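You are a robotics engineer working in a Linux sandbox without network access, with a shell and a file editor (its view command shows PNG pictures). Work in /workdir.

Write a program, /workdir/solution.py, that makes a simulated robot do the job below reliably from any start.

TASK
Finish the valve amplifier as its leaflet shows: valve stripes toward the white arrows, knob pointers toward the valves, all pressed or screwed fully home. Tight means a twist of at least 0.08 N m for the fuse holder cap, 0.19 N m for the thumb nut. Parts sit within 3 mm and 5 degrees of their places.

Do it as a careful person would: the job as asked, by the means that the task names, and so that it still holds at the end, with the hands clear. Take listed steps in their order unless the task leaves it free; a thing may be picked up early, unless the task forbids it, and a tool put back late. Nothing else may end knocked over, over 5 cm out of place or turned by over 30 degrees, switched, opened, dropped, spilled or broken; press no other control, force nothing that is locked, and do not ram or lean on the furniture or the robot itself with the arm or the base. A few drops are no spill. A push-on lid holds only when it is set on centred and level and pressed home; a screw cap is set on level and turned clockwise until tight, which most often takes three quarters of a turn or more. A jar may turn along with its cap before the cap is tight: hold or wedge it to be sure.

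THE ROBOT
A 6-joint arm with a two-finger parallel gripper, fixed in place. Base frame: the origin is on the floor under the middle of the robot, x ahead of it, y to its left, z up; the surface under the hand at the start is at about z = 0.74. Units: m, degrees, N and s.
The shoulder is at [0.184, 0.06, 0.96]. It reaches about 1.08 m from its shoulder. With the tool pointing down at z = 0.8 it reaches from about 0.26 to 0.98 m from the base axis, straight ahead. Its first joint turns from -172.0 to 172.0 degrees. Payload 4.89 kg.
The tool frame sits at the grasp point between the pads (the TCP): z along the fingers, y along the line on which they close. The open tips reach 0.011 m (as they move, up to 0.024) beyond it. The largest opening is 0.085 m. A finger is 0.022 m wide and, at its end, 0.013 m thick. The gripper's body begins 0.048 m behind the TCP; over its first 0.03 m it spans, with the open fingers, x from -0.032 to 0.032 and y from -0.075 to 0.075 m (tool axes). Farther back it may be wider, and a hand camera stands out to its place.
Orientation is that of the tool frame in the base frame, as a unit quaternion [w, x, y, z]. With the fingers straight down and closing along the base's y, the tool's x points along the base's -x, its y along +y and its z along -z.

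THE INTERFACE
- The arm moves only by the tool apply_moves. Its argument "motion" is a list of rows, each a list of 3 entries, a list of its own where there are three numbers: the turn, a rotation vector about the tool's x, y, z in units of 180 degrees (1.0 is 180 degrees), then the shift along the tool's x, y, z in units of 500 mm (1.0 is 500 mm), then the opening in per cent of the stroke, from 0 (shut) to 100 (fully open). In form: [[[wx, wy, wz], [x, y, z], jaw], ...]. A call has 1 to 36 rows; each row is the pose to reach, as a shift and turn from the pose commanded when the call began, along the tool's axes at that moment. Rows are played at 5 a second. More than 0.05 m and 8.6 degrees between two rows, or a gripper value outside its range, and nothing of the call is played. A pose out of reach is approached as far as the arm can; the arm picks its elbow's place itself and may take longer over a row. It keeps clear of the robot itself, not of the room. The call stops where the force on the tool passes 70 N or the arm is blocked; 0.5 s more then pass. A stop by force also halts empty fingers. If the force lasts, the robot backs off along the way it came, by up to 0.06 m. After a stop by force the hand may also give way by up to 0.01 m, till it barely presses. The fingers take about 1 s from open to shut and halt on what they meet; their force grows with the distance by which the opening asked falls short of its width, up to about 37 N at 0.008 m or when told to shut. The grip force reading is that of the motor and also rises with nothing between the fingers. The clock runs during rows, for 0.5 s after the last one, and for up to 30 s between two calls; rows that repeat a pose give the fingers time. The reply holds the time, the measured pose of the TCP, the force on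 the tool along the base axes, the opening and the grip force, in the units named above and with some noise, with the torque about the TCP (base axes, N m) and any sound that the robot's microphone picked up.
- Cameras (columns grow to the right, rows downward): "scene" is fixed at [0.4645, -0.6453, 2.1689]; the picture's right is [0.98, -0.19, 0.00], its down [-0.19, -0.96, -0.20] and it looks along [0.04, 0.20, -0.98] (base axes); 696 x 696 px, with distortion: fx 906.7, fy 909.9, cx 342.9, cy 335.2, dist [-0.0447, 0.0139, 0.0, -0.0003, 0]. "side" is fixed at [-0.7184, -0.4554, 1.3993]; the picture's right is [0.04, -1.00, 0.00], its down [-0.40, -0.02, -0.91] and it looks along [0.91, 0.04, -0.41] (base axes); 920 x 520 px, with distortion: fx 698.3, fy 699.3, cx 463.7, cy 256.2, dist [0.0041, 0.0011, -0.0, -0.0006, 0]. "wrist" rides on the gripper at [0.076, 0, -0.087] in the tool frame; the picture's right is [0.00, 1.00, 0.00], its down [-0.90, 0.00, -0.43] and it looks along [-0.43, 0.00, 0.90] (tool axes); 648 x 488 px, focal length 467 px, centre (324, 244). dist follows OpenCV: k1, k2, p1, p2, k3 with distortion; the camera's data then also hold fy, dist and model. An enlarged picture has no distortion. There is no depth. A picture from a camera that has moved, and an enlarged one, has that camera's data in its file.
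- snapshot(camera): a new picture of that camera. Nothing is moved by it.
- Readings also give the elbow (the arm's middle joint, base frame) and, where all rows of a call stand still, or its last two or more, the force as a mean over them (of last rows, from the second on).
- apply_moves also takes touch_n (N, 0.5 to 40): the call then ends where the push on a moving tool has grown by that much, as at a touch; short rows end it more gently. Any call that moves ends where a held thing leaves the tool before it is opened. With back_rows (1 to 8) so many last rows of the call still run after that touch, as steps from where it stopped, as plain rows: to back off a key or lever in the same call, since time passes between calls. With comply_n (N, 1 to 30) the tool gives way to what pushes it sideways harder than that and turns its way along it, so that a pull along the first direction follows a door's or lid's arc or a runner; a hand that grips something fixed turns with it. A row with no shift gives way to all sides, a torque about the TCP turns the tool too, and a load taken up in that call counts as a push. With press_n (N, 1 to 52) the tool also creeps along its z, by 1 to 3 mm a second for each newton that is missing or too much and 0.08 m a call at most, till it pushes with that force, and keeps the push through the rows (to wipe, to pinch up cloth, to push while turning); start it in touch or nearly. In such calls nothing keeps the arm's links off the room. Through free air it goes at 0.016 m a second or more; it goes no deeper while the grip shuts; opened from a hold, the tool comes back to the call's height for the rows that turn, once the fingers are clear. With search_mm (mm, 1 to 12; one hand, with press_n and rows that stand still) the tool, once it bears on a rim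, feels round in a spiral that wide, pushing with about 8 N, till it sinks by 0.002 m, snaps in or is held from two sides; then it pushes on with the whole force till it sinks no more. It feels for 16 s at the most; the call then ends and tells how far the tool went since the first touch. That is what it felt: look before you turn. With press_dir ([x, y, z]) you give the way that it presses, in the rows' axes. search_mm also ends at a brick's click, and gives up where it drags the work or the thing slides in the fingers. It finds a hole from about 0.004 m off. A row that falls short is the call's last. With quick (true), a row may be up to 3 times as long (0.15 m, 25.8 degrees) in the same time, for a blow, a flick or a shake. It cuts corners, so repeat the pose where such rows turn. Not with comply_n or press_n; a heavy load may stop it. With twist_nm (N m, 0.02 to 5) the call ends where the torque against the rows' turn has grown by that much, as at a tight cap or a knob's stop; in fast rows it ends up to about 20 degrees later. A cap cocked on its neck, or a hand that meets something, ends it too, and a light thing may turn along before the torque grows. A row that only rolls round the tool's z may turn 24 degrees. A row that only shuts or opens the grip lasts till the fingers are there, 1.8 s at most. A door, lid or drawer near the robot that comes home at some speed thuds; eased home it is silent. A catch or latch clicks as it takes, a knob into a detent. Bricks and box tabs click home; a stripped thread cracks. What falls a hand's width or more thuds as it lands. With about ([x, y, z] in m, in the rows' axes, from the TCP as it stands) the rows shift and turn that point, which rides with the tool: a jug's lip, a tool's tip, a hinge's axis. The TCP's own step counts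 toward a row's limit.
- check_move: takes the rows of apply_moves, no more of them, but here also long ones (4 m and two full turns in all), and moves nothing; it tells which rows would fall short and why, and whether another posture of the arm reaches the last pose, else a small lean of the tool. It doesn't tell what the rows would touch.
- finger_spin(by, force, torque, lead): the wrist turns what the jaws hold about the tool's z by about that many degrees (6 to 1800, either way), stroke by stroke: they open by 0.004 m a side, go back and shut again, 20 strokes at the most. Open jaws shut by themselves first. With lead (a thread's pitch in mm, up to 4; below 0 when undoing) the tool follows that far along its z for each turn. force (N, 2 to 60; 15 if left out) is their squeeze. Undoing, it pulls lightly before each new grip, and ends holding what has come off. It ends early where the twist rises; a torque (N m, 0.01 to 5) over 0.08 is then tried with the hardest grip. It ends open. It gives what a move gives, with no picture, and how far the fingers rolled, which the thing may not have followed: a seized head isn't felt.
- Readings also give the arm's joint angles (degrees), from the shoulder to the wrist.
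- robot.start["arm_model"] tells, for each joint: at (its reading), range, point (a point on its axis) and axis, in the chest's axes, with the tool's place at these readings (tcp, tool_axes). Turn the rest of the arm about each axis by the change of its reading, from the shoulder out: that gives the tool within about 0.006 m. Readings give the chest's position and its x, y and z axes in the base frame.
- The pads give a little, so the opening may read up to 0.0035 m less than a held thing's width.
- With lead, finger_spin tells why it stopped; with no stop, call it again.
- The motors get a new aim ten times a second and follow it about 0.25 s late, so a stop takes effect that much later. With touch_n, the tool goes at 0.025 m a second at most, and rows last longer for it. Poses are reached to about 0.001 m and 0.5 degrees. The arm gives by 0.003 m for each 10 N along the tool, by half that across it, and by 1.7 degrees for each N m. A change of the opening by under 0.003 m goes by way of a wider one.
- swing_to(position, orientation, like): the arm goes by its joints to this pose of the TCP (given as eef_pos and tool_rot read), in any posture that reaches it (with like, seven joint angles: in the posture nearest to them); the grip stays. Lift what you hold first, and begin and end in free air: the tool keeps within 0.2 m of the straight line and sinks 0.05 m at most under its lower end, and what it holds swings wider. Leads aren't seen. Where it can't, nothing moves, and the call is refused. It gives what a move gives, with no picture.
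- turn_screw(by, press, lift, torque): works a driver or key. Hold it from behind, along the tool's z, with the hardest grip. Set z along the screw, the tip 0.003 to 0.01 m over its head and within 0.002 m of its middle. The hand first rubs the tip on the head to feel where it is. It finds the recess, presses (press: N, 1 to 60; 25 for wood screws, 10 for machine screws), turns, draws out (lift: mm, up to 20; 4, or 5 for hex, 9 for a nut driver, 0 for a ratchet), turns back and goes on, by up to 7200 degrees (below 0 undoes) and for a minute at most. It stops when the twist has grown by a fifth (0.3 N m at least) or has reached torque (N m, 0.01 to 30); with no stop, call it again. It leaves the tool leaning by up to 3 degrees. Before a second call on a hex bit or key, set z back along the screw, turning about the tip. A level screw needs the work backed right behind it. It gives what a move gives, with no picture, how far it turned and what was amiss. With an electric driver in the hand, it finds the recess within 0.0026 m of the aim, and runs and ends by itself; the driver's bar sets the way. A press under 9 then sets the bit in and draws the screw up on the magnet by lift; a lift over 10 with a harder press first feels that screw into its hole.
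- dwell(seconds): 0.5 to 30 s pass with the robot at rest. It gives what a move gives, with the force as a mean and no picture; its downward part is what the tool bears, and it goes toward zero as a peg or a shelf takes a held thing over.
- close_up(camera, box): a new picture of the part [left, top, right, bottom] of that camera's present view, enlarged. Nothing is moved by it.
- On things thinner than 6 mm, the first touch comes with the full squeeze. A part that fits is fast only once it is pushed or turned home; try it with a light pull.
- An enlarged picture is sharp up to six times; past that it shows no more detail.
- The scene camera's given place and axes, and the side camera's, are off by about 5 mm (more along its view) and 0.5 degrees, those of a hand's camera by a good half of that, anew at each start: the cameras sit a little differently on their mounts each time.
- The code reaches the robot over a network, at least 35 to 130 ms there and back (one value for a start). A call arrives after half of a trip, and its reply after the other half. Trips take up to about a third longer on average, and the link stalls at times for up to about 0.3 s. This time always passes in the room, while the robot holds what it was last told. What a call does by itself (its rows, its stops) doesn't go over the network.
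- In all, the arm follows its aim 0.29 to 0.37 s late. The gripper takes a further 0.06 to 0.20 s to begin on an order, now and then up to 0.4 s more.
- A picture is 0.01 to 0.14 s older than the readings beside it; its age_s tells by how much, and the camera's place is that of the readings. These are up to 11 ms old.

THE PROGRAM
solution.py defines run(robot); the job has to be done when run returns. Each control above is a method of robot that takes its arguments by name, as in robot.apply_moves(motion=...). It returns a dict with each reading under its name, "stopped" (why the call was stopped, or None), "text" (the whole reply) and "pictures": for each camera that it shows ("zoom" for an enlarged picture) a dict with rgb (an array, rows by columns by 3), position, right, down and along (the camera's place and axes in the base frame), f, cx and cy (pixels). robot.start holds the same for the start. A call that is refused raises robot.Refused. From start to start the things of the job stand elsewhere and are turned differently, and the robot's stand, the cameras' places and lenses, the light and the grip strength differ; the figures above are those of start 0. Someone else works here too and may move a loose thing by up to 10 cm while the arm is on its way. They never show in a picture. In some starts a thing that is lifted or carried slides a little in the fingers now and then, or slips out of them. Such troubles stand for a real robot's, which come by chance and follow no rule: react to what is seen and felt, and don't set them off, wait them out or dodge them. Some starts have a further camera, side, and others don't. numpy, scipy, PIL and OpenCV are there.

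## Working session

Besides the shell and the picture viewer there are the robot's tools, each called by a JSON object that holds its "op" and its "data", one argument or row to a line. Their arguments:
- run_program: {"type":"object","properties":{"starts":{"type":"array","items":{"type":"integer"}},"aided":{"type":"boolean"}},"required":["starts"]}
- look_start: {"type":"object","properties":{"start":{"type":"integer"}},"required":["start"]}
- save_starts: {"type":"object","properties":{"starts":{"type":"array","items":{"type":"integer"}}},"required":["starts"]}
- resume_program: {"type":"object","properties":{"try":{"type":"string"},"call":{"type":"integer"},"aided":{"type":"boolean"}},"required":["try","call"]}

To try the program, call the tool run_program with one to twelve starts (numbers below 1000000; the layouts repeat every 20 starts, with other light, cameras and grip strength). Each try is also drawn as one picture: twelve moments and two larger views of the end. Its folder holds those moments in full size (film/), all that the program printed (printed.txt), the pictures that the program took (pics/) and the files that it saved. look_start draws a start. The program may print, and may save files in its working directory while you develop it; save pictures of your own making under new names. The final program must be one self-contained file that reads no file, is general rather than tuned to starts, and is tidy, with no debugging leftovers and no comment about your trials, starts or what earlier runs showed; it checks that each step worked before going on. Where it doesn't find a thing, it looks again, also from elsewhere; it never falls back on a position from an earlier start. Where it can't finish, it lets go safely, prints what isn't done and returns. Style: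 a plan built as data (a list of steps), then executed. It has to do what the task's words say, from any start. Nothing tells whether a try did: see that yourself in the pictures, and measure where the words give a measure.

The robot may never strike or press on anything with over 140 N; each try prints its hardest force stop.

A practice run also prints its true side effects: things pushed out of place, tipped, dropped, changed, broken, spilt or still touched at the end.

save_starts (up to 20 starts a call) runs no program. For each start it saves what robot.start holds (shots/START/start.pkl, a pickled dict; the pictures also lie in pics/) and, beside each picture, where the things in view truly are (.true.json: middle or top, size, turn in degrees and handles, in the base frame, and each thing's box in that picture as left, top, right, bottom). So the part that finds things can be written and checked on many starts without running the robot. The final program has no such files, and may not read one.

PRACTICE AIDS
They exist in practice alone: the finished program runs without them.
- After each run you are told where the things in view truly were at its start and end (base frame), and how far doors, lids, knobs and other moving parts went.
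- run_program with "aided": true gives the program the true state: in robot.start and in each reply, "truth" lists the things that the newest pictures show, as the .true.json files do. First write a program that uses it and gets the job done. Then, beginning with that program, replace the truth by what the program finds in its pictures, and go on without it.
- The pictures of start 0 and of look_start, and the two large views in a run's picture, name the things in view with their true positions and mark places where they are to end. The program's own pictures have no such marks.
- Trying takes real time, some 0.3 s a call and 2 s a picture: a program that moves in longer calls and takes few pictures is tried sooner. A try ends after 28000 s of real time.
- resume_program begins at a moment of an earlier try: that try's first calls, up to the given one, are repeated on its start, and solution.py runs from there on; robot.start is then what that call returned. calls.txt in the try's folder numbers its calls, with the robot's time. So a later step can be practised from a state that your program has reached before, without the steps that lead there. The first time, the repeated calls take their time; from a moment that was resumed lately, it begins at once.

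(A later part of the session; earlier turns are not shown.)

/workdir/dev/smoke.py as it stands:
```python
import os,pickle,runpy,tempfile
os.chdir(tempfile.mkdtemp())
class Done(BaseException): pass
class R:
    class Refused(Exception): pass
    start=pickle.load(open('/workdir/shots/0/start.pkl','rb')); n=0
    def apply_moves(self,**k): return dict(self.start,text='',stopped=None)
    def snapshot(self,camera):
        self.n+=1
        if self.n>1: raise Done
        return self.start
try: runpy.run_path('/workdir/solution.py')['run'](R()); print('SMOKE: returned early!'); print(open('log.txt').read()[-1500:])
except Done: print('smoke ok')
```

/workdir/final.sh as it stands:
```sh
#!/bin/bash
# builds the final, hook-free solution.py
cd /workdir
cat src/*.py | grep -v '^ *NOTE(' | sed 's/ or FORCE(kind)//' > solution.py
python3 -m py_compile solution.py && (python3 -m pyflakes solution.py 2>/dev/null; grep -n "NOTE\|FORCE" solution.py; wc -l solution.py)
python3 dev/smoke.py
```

```bash
cd /workdir && cat src/e_arm.py src/d_room.py
```

```text
# ---------------------------------------------------------------- the arm

STROKE = 85.0
WRIST_LIMIT, SWING_LIMIT, INNER_REACH = 165.0, 103.0, 300.0
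ARM_LENGTH, WRIST_LENGTH, WRIST_ASIDE, WRIST_AHEAD = 817.0, 242.0, 134.0, 100.0
EASE = np.array([16.0, 10.0, 7.0, 5.0, 4.0, 3.0, 2.0, 1.0, 0.0])


def cover_fingers(view, place, axes, width):
    tip = tip_length(width)
    for side in (-1, 1):
        pad = box_corners((-11.5, width / 2 - 0.3, tip - 38), (11.5, width / 2 + 8, tip + 0.5))
        link = box_corners((-16, width / 2 - 0.3, tip - 62), (16, width / 2 + 32, tip - 40))
        cover(view, place + (np.vstack([pad, link]) * [1, side, 1]) @ axes.T)


class Arm:
    """Moves the tool to poses of the base frame and takes pictures with the hand camera."""

    def __init__(self, robot):
        self.robot = robot
        self.mount = np.zeros(6)
        self.bias = np.zeros(3)
        self.offsets = []
        self.heard = ''
        self.read(robot.start)
        self.jaw = min(self.width, STROKE)
        self.resume()
        model = robot.start['arm_model']
        chest = np.array(robot.start['chest axes']).T
        self.pivot = 1000.0 * (robot.start['chest position'] + chest @ model['point'][0])

    def wrist_joints(self, place, axes):
        """The middles of the wrist's three joints with the tool at this pose, from the hand to the forearm."""
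        last = place - WRIST_LENGTH * axes[:, 2]
        spread = np.degrees(np.arccos(WRIST_ASIDE / max(apart(last, self.pivot), WRIST_ASIDE)))
        aside = direction(bearing(last - self.pivot) + spread)
        second = last - WRIST_AHEAD * unit(np.cross(axes[:, 2], aside))
        return np.array([last, second, second - WRIST_ASIDE * aside])

    def spare_reach(self, place, axes):
        """How far the elbow is from being stretched out with the tool at this pose."""
        return ARM_LENGTH - np.linalg.norm(self.wrist_joints(place, axes)[-1] - self.pivot)

    def within_reach(self, place, axes):
        """The place, shifted as far as is needed to keep the elbow bent and the arm off the robot's body."""
        place = np.array(place, float)
        for _ in range(100):
            last, second, first = self.wrist_joints(place, axes)
            outward, swing = bearing(last - self.pivot), wrap(bearing(second - first) - 90.0)
            if self.spare_reach(place, axes) < 10:
                place -= 5 * direction(outward)
            elif apart(last, self.pivot) < INNER_REACH:
                place += 5 * direction(outward)
            elif abs(swing) > SWING_LIMIT:
                place -= 5 * np.sign(swing) * direction(outward + 90.0)
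            else:
                break
        return place

    def read(self, reply):
        self.reply = reply
        w, x, y, z = reply['tool_rot']
        self.axes = Rotation.from_quat([x, y, z, w]).as_matrix()
        self.place = 1000.0 * np.array(reply['eef_pos']) - self.bias
        self.twist = reply['wrist_torque'][2]
        self.roll = reply['joint angles'][-1]
        self.width = 1000.0 * reply['gripper_width']
        lines = reply.get('text', '').splitlines()
        self.stopped = reply.get('stopped') or ' '.join(line for line in lines if line.startswith('out of reach'))
        self.slipped = 'left the tool' in self.stopped
        self.heard += ''.join(line + ' ' for line in lines if line.startswith('heard'))

    def resume(self):
        """Takes the measured pose as the commanded one."""
        self.aim, self.aim_axes = self.place.copy(), self.axes.copy()

    def wrist_turn(self, place, heading):
        """The last joint's angle at such a pose, not wrapped beyond what the shortest turn gives."""
        swing = wrap(bearing(place - self.pivot) - bearing(self.place - self.pivot))
        return wrap(self.roll + swing - (heading - self.heading))

    def allows(self, place, heading):
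        return abs(self.wrist_turn(place, heading)) < WRIST_LIMIT

    @property
    def upright(self):
        """The hand's axes with z up and x along the heading."""
        return self.axes * [-1, 1, -1]

    @property
    def heading(self):
        return bearing(self.aim_axes[:, 1]) - 90.0

    @property
    def lean(self):
        return float(np.degrees(np.arcsin(self.aim_axes[2, 0])))

    def play(self, poses, **options):
        """Runs through poses (place, axes), in as many calls as they need. False if a call was stopped."""
        for first in range(0, len(poses), 36):
            part = poses[first:first + 36]
            rows = [[list(Rotation.from_matrix(self.aim_axes.T @ axes).as_rotvec() / np.pi),
                     list(self.aim_axes.T @ (place - self.aim) / 500.0),
                     float(np.clip(100.0 * self.jaw / STROKE, 0.0, 100.0))] for place, axes in part]
            self.read(self.robot.apply_moves(motion=rows, **options))
            if self.stopped:
                self.resume()
                if self.slipped:
                    raise Trouble('the part slipped out of the fingers')
                return False
            self.aim, self.aim_axes = part[-1]
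        return True

    def route(self, stops, step=45.0, ease=True):
        """Poses along straight lines through stops (place, heading, lean), easing into the last."""
        poses = []
        here = np.r_[self.aim, 0.0, self.lean]
        for k, (place, heading, lean) in enumerate(stops):
            swing = wrap(bearing(place - self.pivot) - bearing(self.place - self.pivot))
            there = np.r_[place, self.roll + swing - self.wrist_turn(place, heading), lean]
            length = np.linalg.norm(there[:3] - here[:3])
            tail = EASE[EASE < length] / length if ease and k == len(stops) - 1 and length > 2 else np.zeros(1)
            count = int(max(1, np.ceil(length / step), np.ceil(np.linalg.norm(there[3:] - here[3:]) / 8.0)))
            if length < 0.01 and np.allclose(there, here, atol=0.01) and k < len(stops) - 1:
                continue
            for j, share in enumerate(np.r_[np.arange(1, count + 1) / count * (1 - tail[0]), 1 - tail[1:]]):
                turn = here[3:] + (there[3:] - here[3:]) * min((j + 1) / count, 1.0)
                poses.append((here[:3] + share * (there[:3] - here[:3]), pointing_down(self.heading + turn[0], turn[1])))
            here = there
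        return poses

    def move(self, place=None, heading=None, lean=0.0, step=45.0, ease=True, **options):
        stop = (self.aim if place is None else np.array(place, float), self.heading if heading is None else heading, lean)
        return self.play(self.route([stop], step, ease), **options)

    def climb(self, place, heading, lean, level):
        """Stops from a place up to a level: straight up as far as the arm reaches, then drawn inward."""
        axes = pointing_down(heading, lean)
        top = at_height(place, level)
        while top[2] > place[2] and self.spare_reach(top, axes) < 10:
            top[2] -= 5
        return [(top, heading, lean), (self.within_reach(at_height(place, level), axes), heading, lean)]

    def travel(self, place, heading, lean=0.0, level=None, ease=True):
        """Up to a safe level, across, and down to the place, where the tool comes to rest."""
        level = max(level, place[2])
        stops = self.climb(self.aim, self.heading, self.lean, level) if self.aim[2] < level - 1 else []
        if place[2] < level - 1:
            stops += self.climb(place, heading, lean, level)[::-1]
        poses = []
        for there, axes in self.route(stops + [(np.array(place, float), heading, lean)], ease=ease):
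            there = self.within_reach(there, axes) if there[2] > level - 1 else there
            here = poses[-1][0] if poses else self.aim
            if np.linalg.norm(there - here) > 49:
                poses.append(((here + there) / 2, axes))
            poses.append((there, axes))
        if not self.play(poses if ease else poses + poses[-1:] * 3):
            raise Trouble('the arm was stopped on its way: ' + self.stopped)

    def feel(self, place, force, step=4.0, beyond=0.0, way=-UP):
        """Goes straight down to a place, and that far beyond it, until something resists with that force.

        A stop short of the place is tried again, as long as that gains ground. Gives the way that is left.
        """
        axes = self.aim_axes
        left = np.inf
        for _ in range(6):
            length = (place - self.aim) @ way
            start, span = place - length * way, max(length + beyond, 0.0)
            count = int(np.ceil(span / step)) + 1
            free = self.play([(start + way * span * k / count, axes) for k in range(1, count + 1)], touch_n=force)
            before, left = left, (place - self.place) @ way
            if free or left < 1.5 or before - left < 0.5:
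                break
        return left

    def settle(self, place, heading, lean=0.0):
        """Nudges the tool until it reads the pose."""
        axes = pointing_down(heading, lean)
        for _ in range(6):
            error = place - self.place
            turn = Rotation.from_matrix(axes @ self.axes.T).as_rotvec(degrees=True)
            if abs(error[:2]).max() < 0.55 and abs(error[2]) < 1.1 and abs(turn).max() < 0.6:
                break
            nudge = Rotation.from_rotvec(np.clip(0.6 * turn * (abs(turn) > 0.3), -4, 4), degrees=True).as_matrix()
            self.play([(self.aim + np.clip(0.6 * error, -10, 10), nudge @ self.aim_axes)])
        self.aim, self.aim_axes = np.array(place, float), axes

    def set_jaw(self, width, rows=1):
        self.jaw = width
        return self.play([(self.aim, self.aim_axes)] * rows)

    def search(self, force):
        """Feels round in a spiral until the held part sinks into its fitting."""
        self.play([(self.aim, self.aim_axes)] * 2, press_n=force, search_mm=5.0, press_dir=list(-UP @ self.aim_axes))
        self.resume()

    def turn(self, angle, step, sink=0.0, **options):
        """Turns the tool clockwise while it sinks by that much. False if it was stopped."""
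        shares = np.linspace(0, 1, int(np.ceil(angle / step)) + 1)[1:]
        return self.play([(self.aim - UP * sink * k, pointing_down(self.heading - angle * k)) for k in shares], **options)

    def look(self, box=None):
        """A picture of the hand camera, enlarged if a box is given."""
        if box is None:
            picture = self.robot.snapshot(camera='wrist')['pictures']['wrist']
        else:
            picture = self.robot.close_up(camera='wrist', box=[int(v) for v in box])['pictures']['zoom']
        self.offsets.append((self.axes, 1000.0 * (np.array(self.reply['eef_pos']) - picture['position'])))
        view = View(picture, self.mount)
        cover_fingers(view, self.place, self.axes, self.width)
        return view

    def look_at(self, middle, radius):
        """An enlarged picture of a ball in space."""
        lens = self.robot.start['pictures']['wrist']
        local = (middle - self.place) @ self.axes - CAMERA_PLACE
        down, right, along = Rotation.from_euler('y', CAMERA_LEAN, degrees=True).apply(local) * [-1, 1, 1]
        size = np.array(lens['rgb'].shape[1::-1])
        half = size * np.clip(lens['f'] * radius / along / size[1], 0.1, 0.5)
        centre = np.clip(lens['f'] * np.array([right, down]) / along + [lens['cx'], lens['cy']], half, size - half)
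        return self.look(np.r_[centre - half, centre + half])

    def learn_bias(self):
        """The pose reading has a small fixed offset against the camera's place; turning the tool reveals it."""
        rows = np.vstack([np.hstack([np.eye(3), -axes]) for axes, _ in self.offsets] + [0.05 * np.eye(6)])
        values = np.concatenate([offset + axes @ CAMERA_PLACE for axes, offset in self.offsets] + [np.zeros(6)])
        bias = np.linalg.lstsq(rows, values, rcond=None)[0][:3]
        self.aim = self.aim + self.bias - bias
        self.bias = bias
        self.read(self.reply)


def viewpoint(target, heading, lean, distance):
    """The tool's place from which the hand camera has the target in its middle at that distance."""
    axes = pointing_down(heading, lean)
    sight = axes @ [-np.sin(np.radians(CAMERA_LEAN)), 0.0, np.cos(np.radians(CAMERA_LEAN))]
    return np.asarray(target) - distance * sight - axes @ CAMERA_PLACE


# ---------------------------------------------------------------- room for the hand

CAMERA_PLACE = np.array([76.2, 0.0, -86.7])
CAMERA_LEAN = 25.45
FINGER_PLAY = 12.0


def tip_length(width):
    """How far the finger tips reach beyond the TCP at an opening."""
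    return np.sqrt(57.15 ** 2 - (width / 2 - 4.9) ** 2) - 32.5


def hand_slabs(width):
    """The hand, opened for a part of that width, as boxes: least x, greatest x, half of y, and height over the TCP."""
    tip, opening = tip_length(width), width + FINGER_PLAY
    return np.array([(-11, 11, opening / 2 + 13, -tip), (-13, 13, opening / 2 + 22, 24 - tip),
                     (-14, 14, opening / 2 + 31, 36 - tip), (-8, 8, min(opening / 2 + 38, 77), 35 - tip),
                     (-18, 18, 75, 34), (-30, 30, 32, 52), (-37, 37, 30, 82), (-55, -30, 22, 82), (30, 100, 17, 78)])


def hand_cloud(width):
    """Points on the hand's surface, in the tool's axes."""
    points = []
    for low, high, half, under in hand_slabs(width):
        spans = ((low, high), (-half, half), (-60 if under < 50 else -142, -under))
        x, y, z = np.meshgrid(*(np.linspace(a, b, int((b - a) / 5) + 2) for a, b in spans))
        points.append(np.stack([x, y, z], -1)[(x == low) | (x == high) | (abs(y) == half) | (z == -under)])
    return np.vstack(points)


def underside(points):
    """The lowest of the points that lie above each other."""
    points = points[np.argsort(points[:, 2])]
    return points[np.unique(np.rint(points[:, :2] / 2) @ [1000, 1], return_index=True)[1]]


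def clearance(columns, tcp, heading, width):
    """The least gap between the hand and upright columns (x, y, radius, top) on its way down to the TCP's place."""
    columns = columns[np.hypot(*(columns[:, :2] - tcp[:2]).T) < 150]
    if not len(columns):
        return 50.0
    x, y = ((columns[:, :2] - tcp[:2]) @ pointing_down(heading)[:2, :2]).T
    low, high, half, under = hand_slabs(width).T[:, :, None]
    dx, dy = np.maximum(low - x, x - high), abs(y) - half
    aside = np.hypot(np.maximum(dx, 0), np.maximum(dy, 0)) + np.minimum(np.maximum(dx, dy), 0) - columns[:, 2]
    return float(np.maximum(aside, tcp[2] + under - columns[:, 3]).min())


def in_sight(columns, tcp, heading, target):
    """Whether the hand camera has a free line to the target."""
    line = np.linspace(tcp + pointing_down(heading) @ CAMERA_PLACE, target, 30)[:, None]
    columns = columns[np.hypot(*(columns[:, :2] - tcp[:2]).T) < 100]
    near = np.linalg.norm(line[..., :2] - columns[:, :2], axis=2) < columns[:, 2] + 10
    return not (near & (line[..., 2] < columns[:, 3])).any()


def block(frame, left, right, front, back, top):
    """A box as many thin columns."""
    x, y = (a.ravel() for a in np.meshgrid(np.linspace(left, right, int((right - left) / 6) + 2),
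                                           np.linspace(front, back, int((back - front) / 6) + 2)))
    points = frame.world(x, y, top)
    return np.c_[points[:, :2], np.zeros(len(x)), points[:, 2]]


def part_columns(kind, base):
    tiers = {SHORT_VALVE: ((15, 58), (10, 64)), TALL_VALVE: ((16, 80), (10, 86)),
             RECTIFIER: ((21, 66), (17, 78), (14, 98))}.get(kind, ((kind.radius + 0.5, kind.height),))
    return np.array([(base[0], base[1], radius, base[2] + top) for radius, top in tiers])


def chassis_columns(chassis):
    fixtures = ([(*xy, 16, SOCKET_TOP) for xy in SOCKETS] + [(*xy, 6, 76) for xy in SHAFTS + [LAMP]]
                + [(*xy, 6, POST_SHOULDER) for xy in POSTS] + [(*xy, 3, POST_TOP) for xy in POSTS]
                + [(*HOLDER, 10, 81), (-8, 69, 16, 107)] + [(128, y, 6, 62) for y in (-92, -98, -104)])
    x, y, radius, top = np.array(fixtures, float).T
    tops = chassis.world(x, y, top)
    return np.vstack([np.c_[tops[:, :2], radius, tops[:, 2]], block(chassis, -180, 180, -89, 101, DECK),
                      block(chassis, -152, -48, 47, 103, 112), block(chassis, 38, 157, 47, 103, 112)])


def leaflet_columns(leaflet):
    points = leaflet.world(*leaflet_points(*(a.ravel() for a in np.meshgrid(np.arange(-210, 211, 10), np.arange(5, 300, 10)))).T)
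    return np.c_[points[:, :2], np.full(len(points), 5.0), points[:, 2]]
```

```bash
cd /workdir && grep -n "thumb nut\|no room\|CRASH\|!!" runs/032_start308/log.txt | cut -c1-200 | head -40; cat runs/032_start308/printed.txt | cut -c1-200 | head -30; cat dev/x_wall.py
```

```text
47:  * thumb nut [(0.93, array([170., 206.])), (0.9, array([300., 280.]))]
79:  * == thumb nut 0
82:  * inspect thumb nut 0.63 [-0.8  0.8  0. ]
86:  * inspect thumb nut 0.67 [0.4 0.2 0. ]
91:  * hold thumb nut 0.65 [  0.1   0.  -27.4] [-0. -0. -0.]
95:DROP thumb nut at [209.4 -10.3 149.8]
112:  * thumb nut [(0.93, array([170., 206.])), (0.71, array([218., -54.]))]
122:  * locate thumb nut 0.69 [218.  -54.    7.5] [216.7 -54.5  -0.7] 0.56 None
123:  * == thumb nut 0
126:  * inspect thumb nut 0.63 [-1.3  2.   0. ]
130:  * inspect thumb nut 0.68 [0.5 0.3 0. ]
137:  * hold thumb nut 0.71 [ -0.2   0.  -27.2] [-0.1 -0.  -0. ]
141:DROP thumb nut at [ -40.5 -121.1  127.9]
158:  * thumb nut [(0.7, array([218., -56.]))]
170:  * thumb nut [(0.83, array([216., -56.]))]
214:  * locate thumb nut 0.56 [-34.  -98.   10.5] [ -34.2 -106.8   11.7] 89.14 None
244:  * locate thumb nut 0.60 [301.   36.5   7.5] [299.6  43.8  12.2] 90.27 None
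268:  * locate thumb nut 0.76 [302.   61.    7.5] [302.1  60.3  -0.7] 0.16 None
297:  * !! there is no room to take the red knob
315:  * thumb nut [(0.93, array([302.,  62.])), (0.75, array([218., -54.]))]
347:  * !! there is no room to take the red knob
365:  * thumb nut [(0.93, array([302.,  62.])), (0.73, array([218., -56.]))]
391:  * !! there is no room to take the red knob
409:  * thumb nut [(0.93, array([302.,  62.])), (0.72, array([218., -54.]))]
435:  * !! there is no room to take the red knob
453:  * thumb nut [(0.93, array([302.,  62.])), (0.73, array([216., -54.]))]
487:  * !! there is no room to take the red knob
505:  * thumb nut [(0.93, array([302.,  62.])), (0.75, array([218., -56.]))]
532:  * !! there is no room to take the red knob
544:  * == thumb nut 0
547:  * inspect thumb nut 0.64 [-1.1  0.9  0. ]
551:  * inspect thumb nut 0.58 [0.4 0.  0. ]
557:  * hold thumb nut 0.53 [  0.7   0.  -26.5] [-0.1  0.  -0. ]
561:DROP thumb nut at [209.6 -65.3 150.9]
578:  * thumb nut [(0.7, array([218., -54.])), (0.48, array([ 216., -112.]))]
590:  * thumb nut [(0.83, array([216., -54.])), (0.57, array([ 216., -112.]))]
600:  * locate thumb nut 0.65 [ 216.  -112.     7.5] [ 222.3 -108.    11.9] 89.94 None
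621:  * locate thumb nut 0.64 [302.   60.8   7.5] [301.2  68.   11.7] 91.15 None
649:  * locate thumb nut 0.76 [302.   60.8   7.5] [303.2  60.3  -0.9] 0.55 None
650:  * == thumb nut 0
red knob: there is no room to take the red knob
red knob: there is no room to take the red knob
red knob: there is no room to take the red knob
red knob: there is no room to take the red knob
red knob: there is no room to take the red knob
red knob: there is no room to take the red knob
['thumb nut ok', 'thumb nut ok', 'red knob CRASH', 'thumb nut ok', 'thumb nut FAILED', 'fuse holder cap ok']

def FORCE(kind): return False
_locate = Bench.locate
def locate(self, kind, around):
    match, part = _locate(self, kind, around)
    for t in _G['truth'] or ():
        c = 1000 * np.array(t['centre'])
        if apart(c, around) < 30 and t['name'].split()[-1] == kind.name.split()[-1]: LOG('    truth', t['name'], self.chassis.local(c), 'tilt', t['tilt'], '| middle', self.chassis.local(part.base + part.axis * kind.height / 2))
    return match, part
Bench.locate = locate
def spill(f, kind, spot, rng):
    arm, bench = f.arm, f.bench
    f.take(kind, SHAFTS[0])
    if rng.random() < 0.7: x, y, heading, z = rng.uniform(194, 210), rng.uniform(-80, 90), bench.chassis.yaw + 180, 150
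    else: x, y, heading, z = rng.uniform(-100, 150), rng.uniform(-122, -108), bench.back, 125
    if not arm.allows(bench.chassis.world(x, y, z), heading): heading, z = heading + 180, 150
    lean = -rng.uniform(15, 35) if abs(wrap(heading - bench.chassis.yaw)) > 10 and abs(wrap(heading - bench.back)) < 170 else rng.uniform(15, 35)
    place = bench.chassis.world(x, y, z) - 20 * pointing_down(heading, lean)[:, 2] * [1, 1, 0]
    bench.go(place, heading, lean)
    f.held = None
    arm.set_jaw(GRIPS[kind].opening, rows=4)
    LOG('DROP', kind.name, 'at', bench.chassis.local(arm.place))
def ready(f, kind, spot):
    if sum(p.kind is kind and p.sure for p in f.bench.parts) < f.bench.stock(kind): raise Trouble('not ready')
def run(robot):
    rng = np.random.default_rng(int(1e4 * abs(robot.start['eef_pos'][0] + robot.start['eef_pos'][1])) + 5)
    f = Rescuer(robot); f.bench.survey(); out = []; lost = set()
    carry_out(f, Fitter.lay_on, GUARD, (0.0, 0.0))
    for kind in (NUT, NUT, [JEWEL, CAP, RED_KNOB, BLACK_KNOB][rng.integers(4)], NUT, NUT, [JEWEL, CAP, RED_KNOB, BLACK_KNOB][rng.integers(4)]):
        if kind in lost: continue
        try:
            carry_out(f, lambda f, k, s: spill(f, k, s, rng), kind, None)
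            for attempt in range(3):
                try:
                    f.recover(kind); f.make_ready(kind); ready(f, kind, None); out.append(kind.name + ' ok'); break
                except Trouble as e: NOTE('!!', e)
            else: out.append(kind.name + ' FAILED'); lost.add(kind); f.clear_hand()
        except Exception as e:
            LOG(traceback.format_exc()); out.append('%s CRASH' % kind.name); lost.add(kind)
            try: f.clear_hand()
            except Exception: LOG(traceback.format_exc())
    f.clear_hand(); print(out); LOG('RESULT', out)
_run = run
def run(robot):
    try: _run(robot)
    except Exception as e: LOG(traceback.format_exc()); print('failed', repr(e))
```

```bash
cd /workdir && sed -n 650,850p runs/032_start308/log.txt | grep -v "picture\|^travel\|^settle\|^move\|^set_jaw" | cut -c1-260 | head -90
```

```text
  * == thumb nut 0
  * inspect thumb nut 0.63 [-0.1  0.1  0. ]
  * way 19.00 0.00
  * inspect thumb nut 0.58 [ 0.3 -0.1  0. ]
feel<close_on<grasp t 1113.9 [302.7  61.5  28. ] h 0.2 F [ 0.5 -0.2  0.2] Tz -0.02 w 38.4 0.1 
  * hold thumb nut 0.55 [ -0.2   0.  -27.5] [-0.  0.  0.]
DROP thumb nut at [218.9   7.  149.7]
  * panel 0.70 [0.3 0.1 0. ]
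  * red knob [(0.89, array([354., -18.])), (0.74, array([250., -26.]))]
  * black knob [(0.87, array([379.,  57.])), (0.82, array([251., 133.]))]
  * lamp jewel [(0.91, array([330., 128.]))]
  * fuse holder cap [(0.74, array([356., 150.]))]
  * thumb nut [(0.62, array([220., -56.])), (0.39, array([196., -40.]))]
  * shield can [(0.97, array([329., 202.])), (0.93, array([252., 201.]))]
  * red knob [(0.8, array([250., -26.])), (0.74, array([354., -18.]))]
  * black knob [(0.84, array([380.,  57.])), (0.82, array([252., 134.]))]
  * lamp jewel [(0.91, array([330., 130.]))]
  * fuse holder cap [(0.83, array([354., 148.]))]
  * thumb nut [(0.68, array([218., -56.])), (0.52, array([194., -40.]))]
  * shield can [(1.06, array([329., 202.])), (1.0, array([253., 201.]))]
  * locate thumb nut 0.52 [194.  -40.    7.5] [196.1 -42.5  -0.9] 0.33 None
  * !! there is no room to take the fallen thumb nut
  * panel 0.69 [0.2 0.1 0. ]
  * red knob [(0.89, array([354., -18.])), (0.74, array([250., -26.]))]
  * black knob [(0.87, array([379.,  57.])), (0.82, array([251., 133.]))]
  * lamp jewel [(0.91, array([330., 128.]))]
  * fuse holder cap [(0.74, array([356., 150.]))]
  * thumb nut [(0.68, array([222., -56.])), (0.39, array([194., -40.]))]
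  * shield can [(0.98, array([329., 201.])), (0.87, array([253., 201.]))]
  * red knob [(0.82, array([250., -26.])), (0.74, array([354., -18.]))]
  * black knob [(0.85, array([380.,  57.])), (0.82, array([252., 134.]))]
  * lamp jewel [(0.92, array([330., 130.]))]
  * fuse holder cap [(0.83, array([354., 148.]))]
  * thumb nut [(0.71, array([220., -56.])), (0.53, array([194., -40.]))]
  * shield can [(1.07, array([329., 201.])), (0.97, array([252., 201.]))]
  * locate thumb nut 0.53 [194.  -40.    7.5] [196.1 -42.3  -0.4] 0.50 None
  * !! there is no room to take the fallen thumb nut
  * panel 0.69 [ 0.1 -0.1  0. ]
  * red knob [(0.89, array([354., -18.])), (0.72, array([250., -26.]))]
  * black knob [(0.86, array([379.,  57.])), (0.82, array([251., 132.]))]
  * lamp jewel [(0.92, array([330., 128.]))]
  * fuse holder cap [(0.74, array([356., 150.]))]
  * thumb nut [(0.69, array([220., -54.])), (0.41, array([196., -42.]))]
  * shield can [(0.96, array([329., 202.])), (0.92, array([252., 201.]))]
  * red knob [(0.8, array([250., -26.])), (0.74, array([354., -18.]))]
  * black knob [(0.85, array([379.,  57.])), (0.81, array([252., 133.]))]
  * lamp jewel [(0.92, array([330., 130.]))]
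  * fuse holder cap [(0.83, array([354., 148.]))]
  * thumb nut [(0.71, array([220., -56.])), (0.54, array([196., -42.]))]
  * shield can [(1.05, array([329., 202.])), (1.0, array([252., 201.]))]
  * locate thumb nut 0.52 [196.  -42.    7.5] [195.9 -42.3  -0.8] 0.31 None
  * !! there is no room to take the fallen thumb nut
  * == fuse holder cap 0
  * inspect fuse holder cap 0.55 [ 0.1 -0.4  0. ] | truth [0.1 0.1] top -0.2 yaw -115.0 tilt 0
  * way 3.32 -20.00
  * inspect fuse holder cap 0.59 [0.3 0.4 0. ] | truth [-0.2 -0.3] top -0.2 yaw -115.0 tilt 0
feel<close_on<grasp t 1370.1 [353.1 148.   35.6] h -20.1 F [ 0.5 -0.6 -0.1] Tz -0.01 w 33.9 0.1 
  * hold fuse holder cap 0.62 [  0.    0.  -35.8] [ 0.4 -0.   0. ] | truth [0.1 0.2] top 0.8 yaw -115.0 tilt 0
DROP fuse holder cap at [211.1  56.6 149.9]
  * panel 0.69 [0.2 0.1 0. ]
  * red knob [(0.87, array([356., -18.])), (0.78, array([250., -26.]))]
  * black knob [(0.87, array([379.,  57.])), (0.82, array([252., 137.]))]
  * lamp jewel [(0.9, array([330., 128.]))]
  * fuse holder cap [(0.76, array([326., -20.]))]
  * thumb nut [(0.69, array([220., -56.])), (0.38, array([194., -38.]))]
  * shield can [(0.98, array([329., 202.])), (0.88, array([253., 201.]))]
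  * red knob [(0.84, array([250., -26.])), (0.73, array([356., -18.]))]
  * black knob [(0.85, array([380.,  57.])), (0.82, array([253., 138.]))]
  * lamp jewel [(0.92, array([330., 130.]))]
  * fuse holder cap [(0.7, array([326., -18.]))]
  * thumb nut [(0.7, array([218., -56.])), (0.52, array([194., -40.]))]
  * shield can [(1.07, array([329., 202.])), (0.97, array([252., 201.]))]
  * locate fuse holder cap 0.69 [326. -18.  11.] [313.4 -26.5   9.9] 90.12 None
    truth fuse holder cap [325.  -18.2  10.8] tilt 90 | middle [326.  -19.3   9.9]
  * shift {'worth': np.float64(17.664411327984713), 'tcp': array([ 195. , -517.4,  766. ]), 'heading': np.float64(-111.20300049243457), 'lean': 0.0, 'width': 22, 'release': np.float64(-0.12359992014353338), 'foot': array([  1.5,   0. , -26.9]), 'retake': 180.0
```

```bash
cd /workdir && ./final.sh && python3 dev/unused.py; awk 'length>135{print FILENAME": "FNR": "length}' solution.py; grep -n "open(\|pickle\|traceback\|truth" solution.py; cp solution.py /tmp/final_v2.py
```

```text
2145 solution.py
smoke ok
undefined set()
long lines []
```

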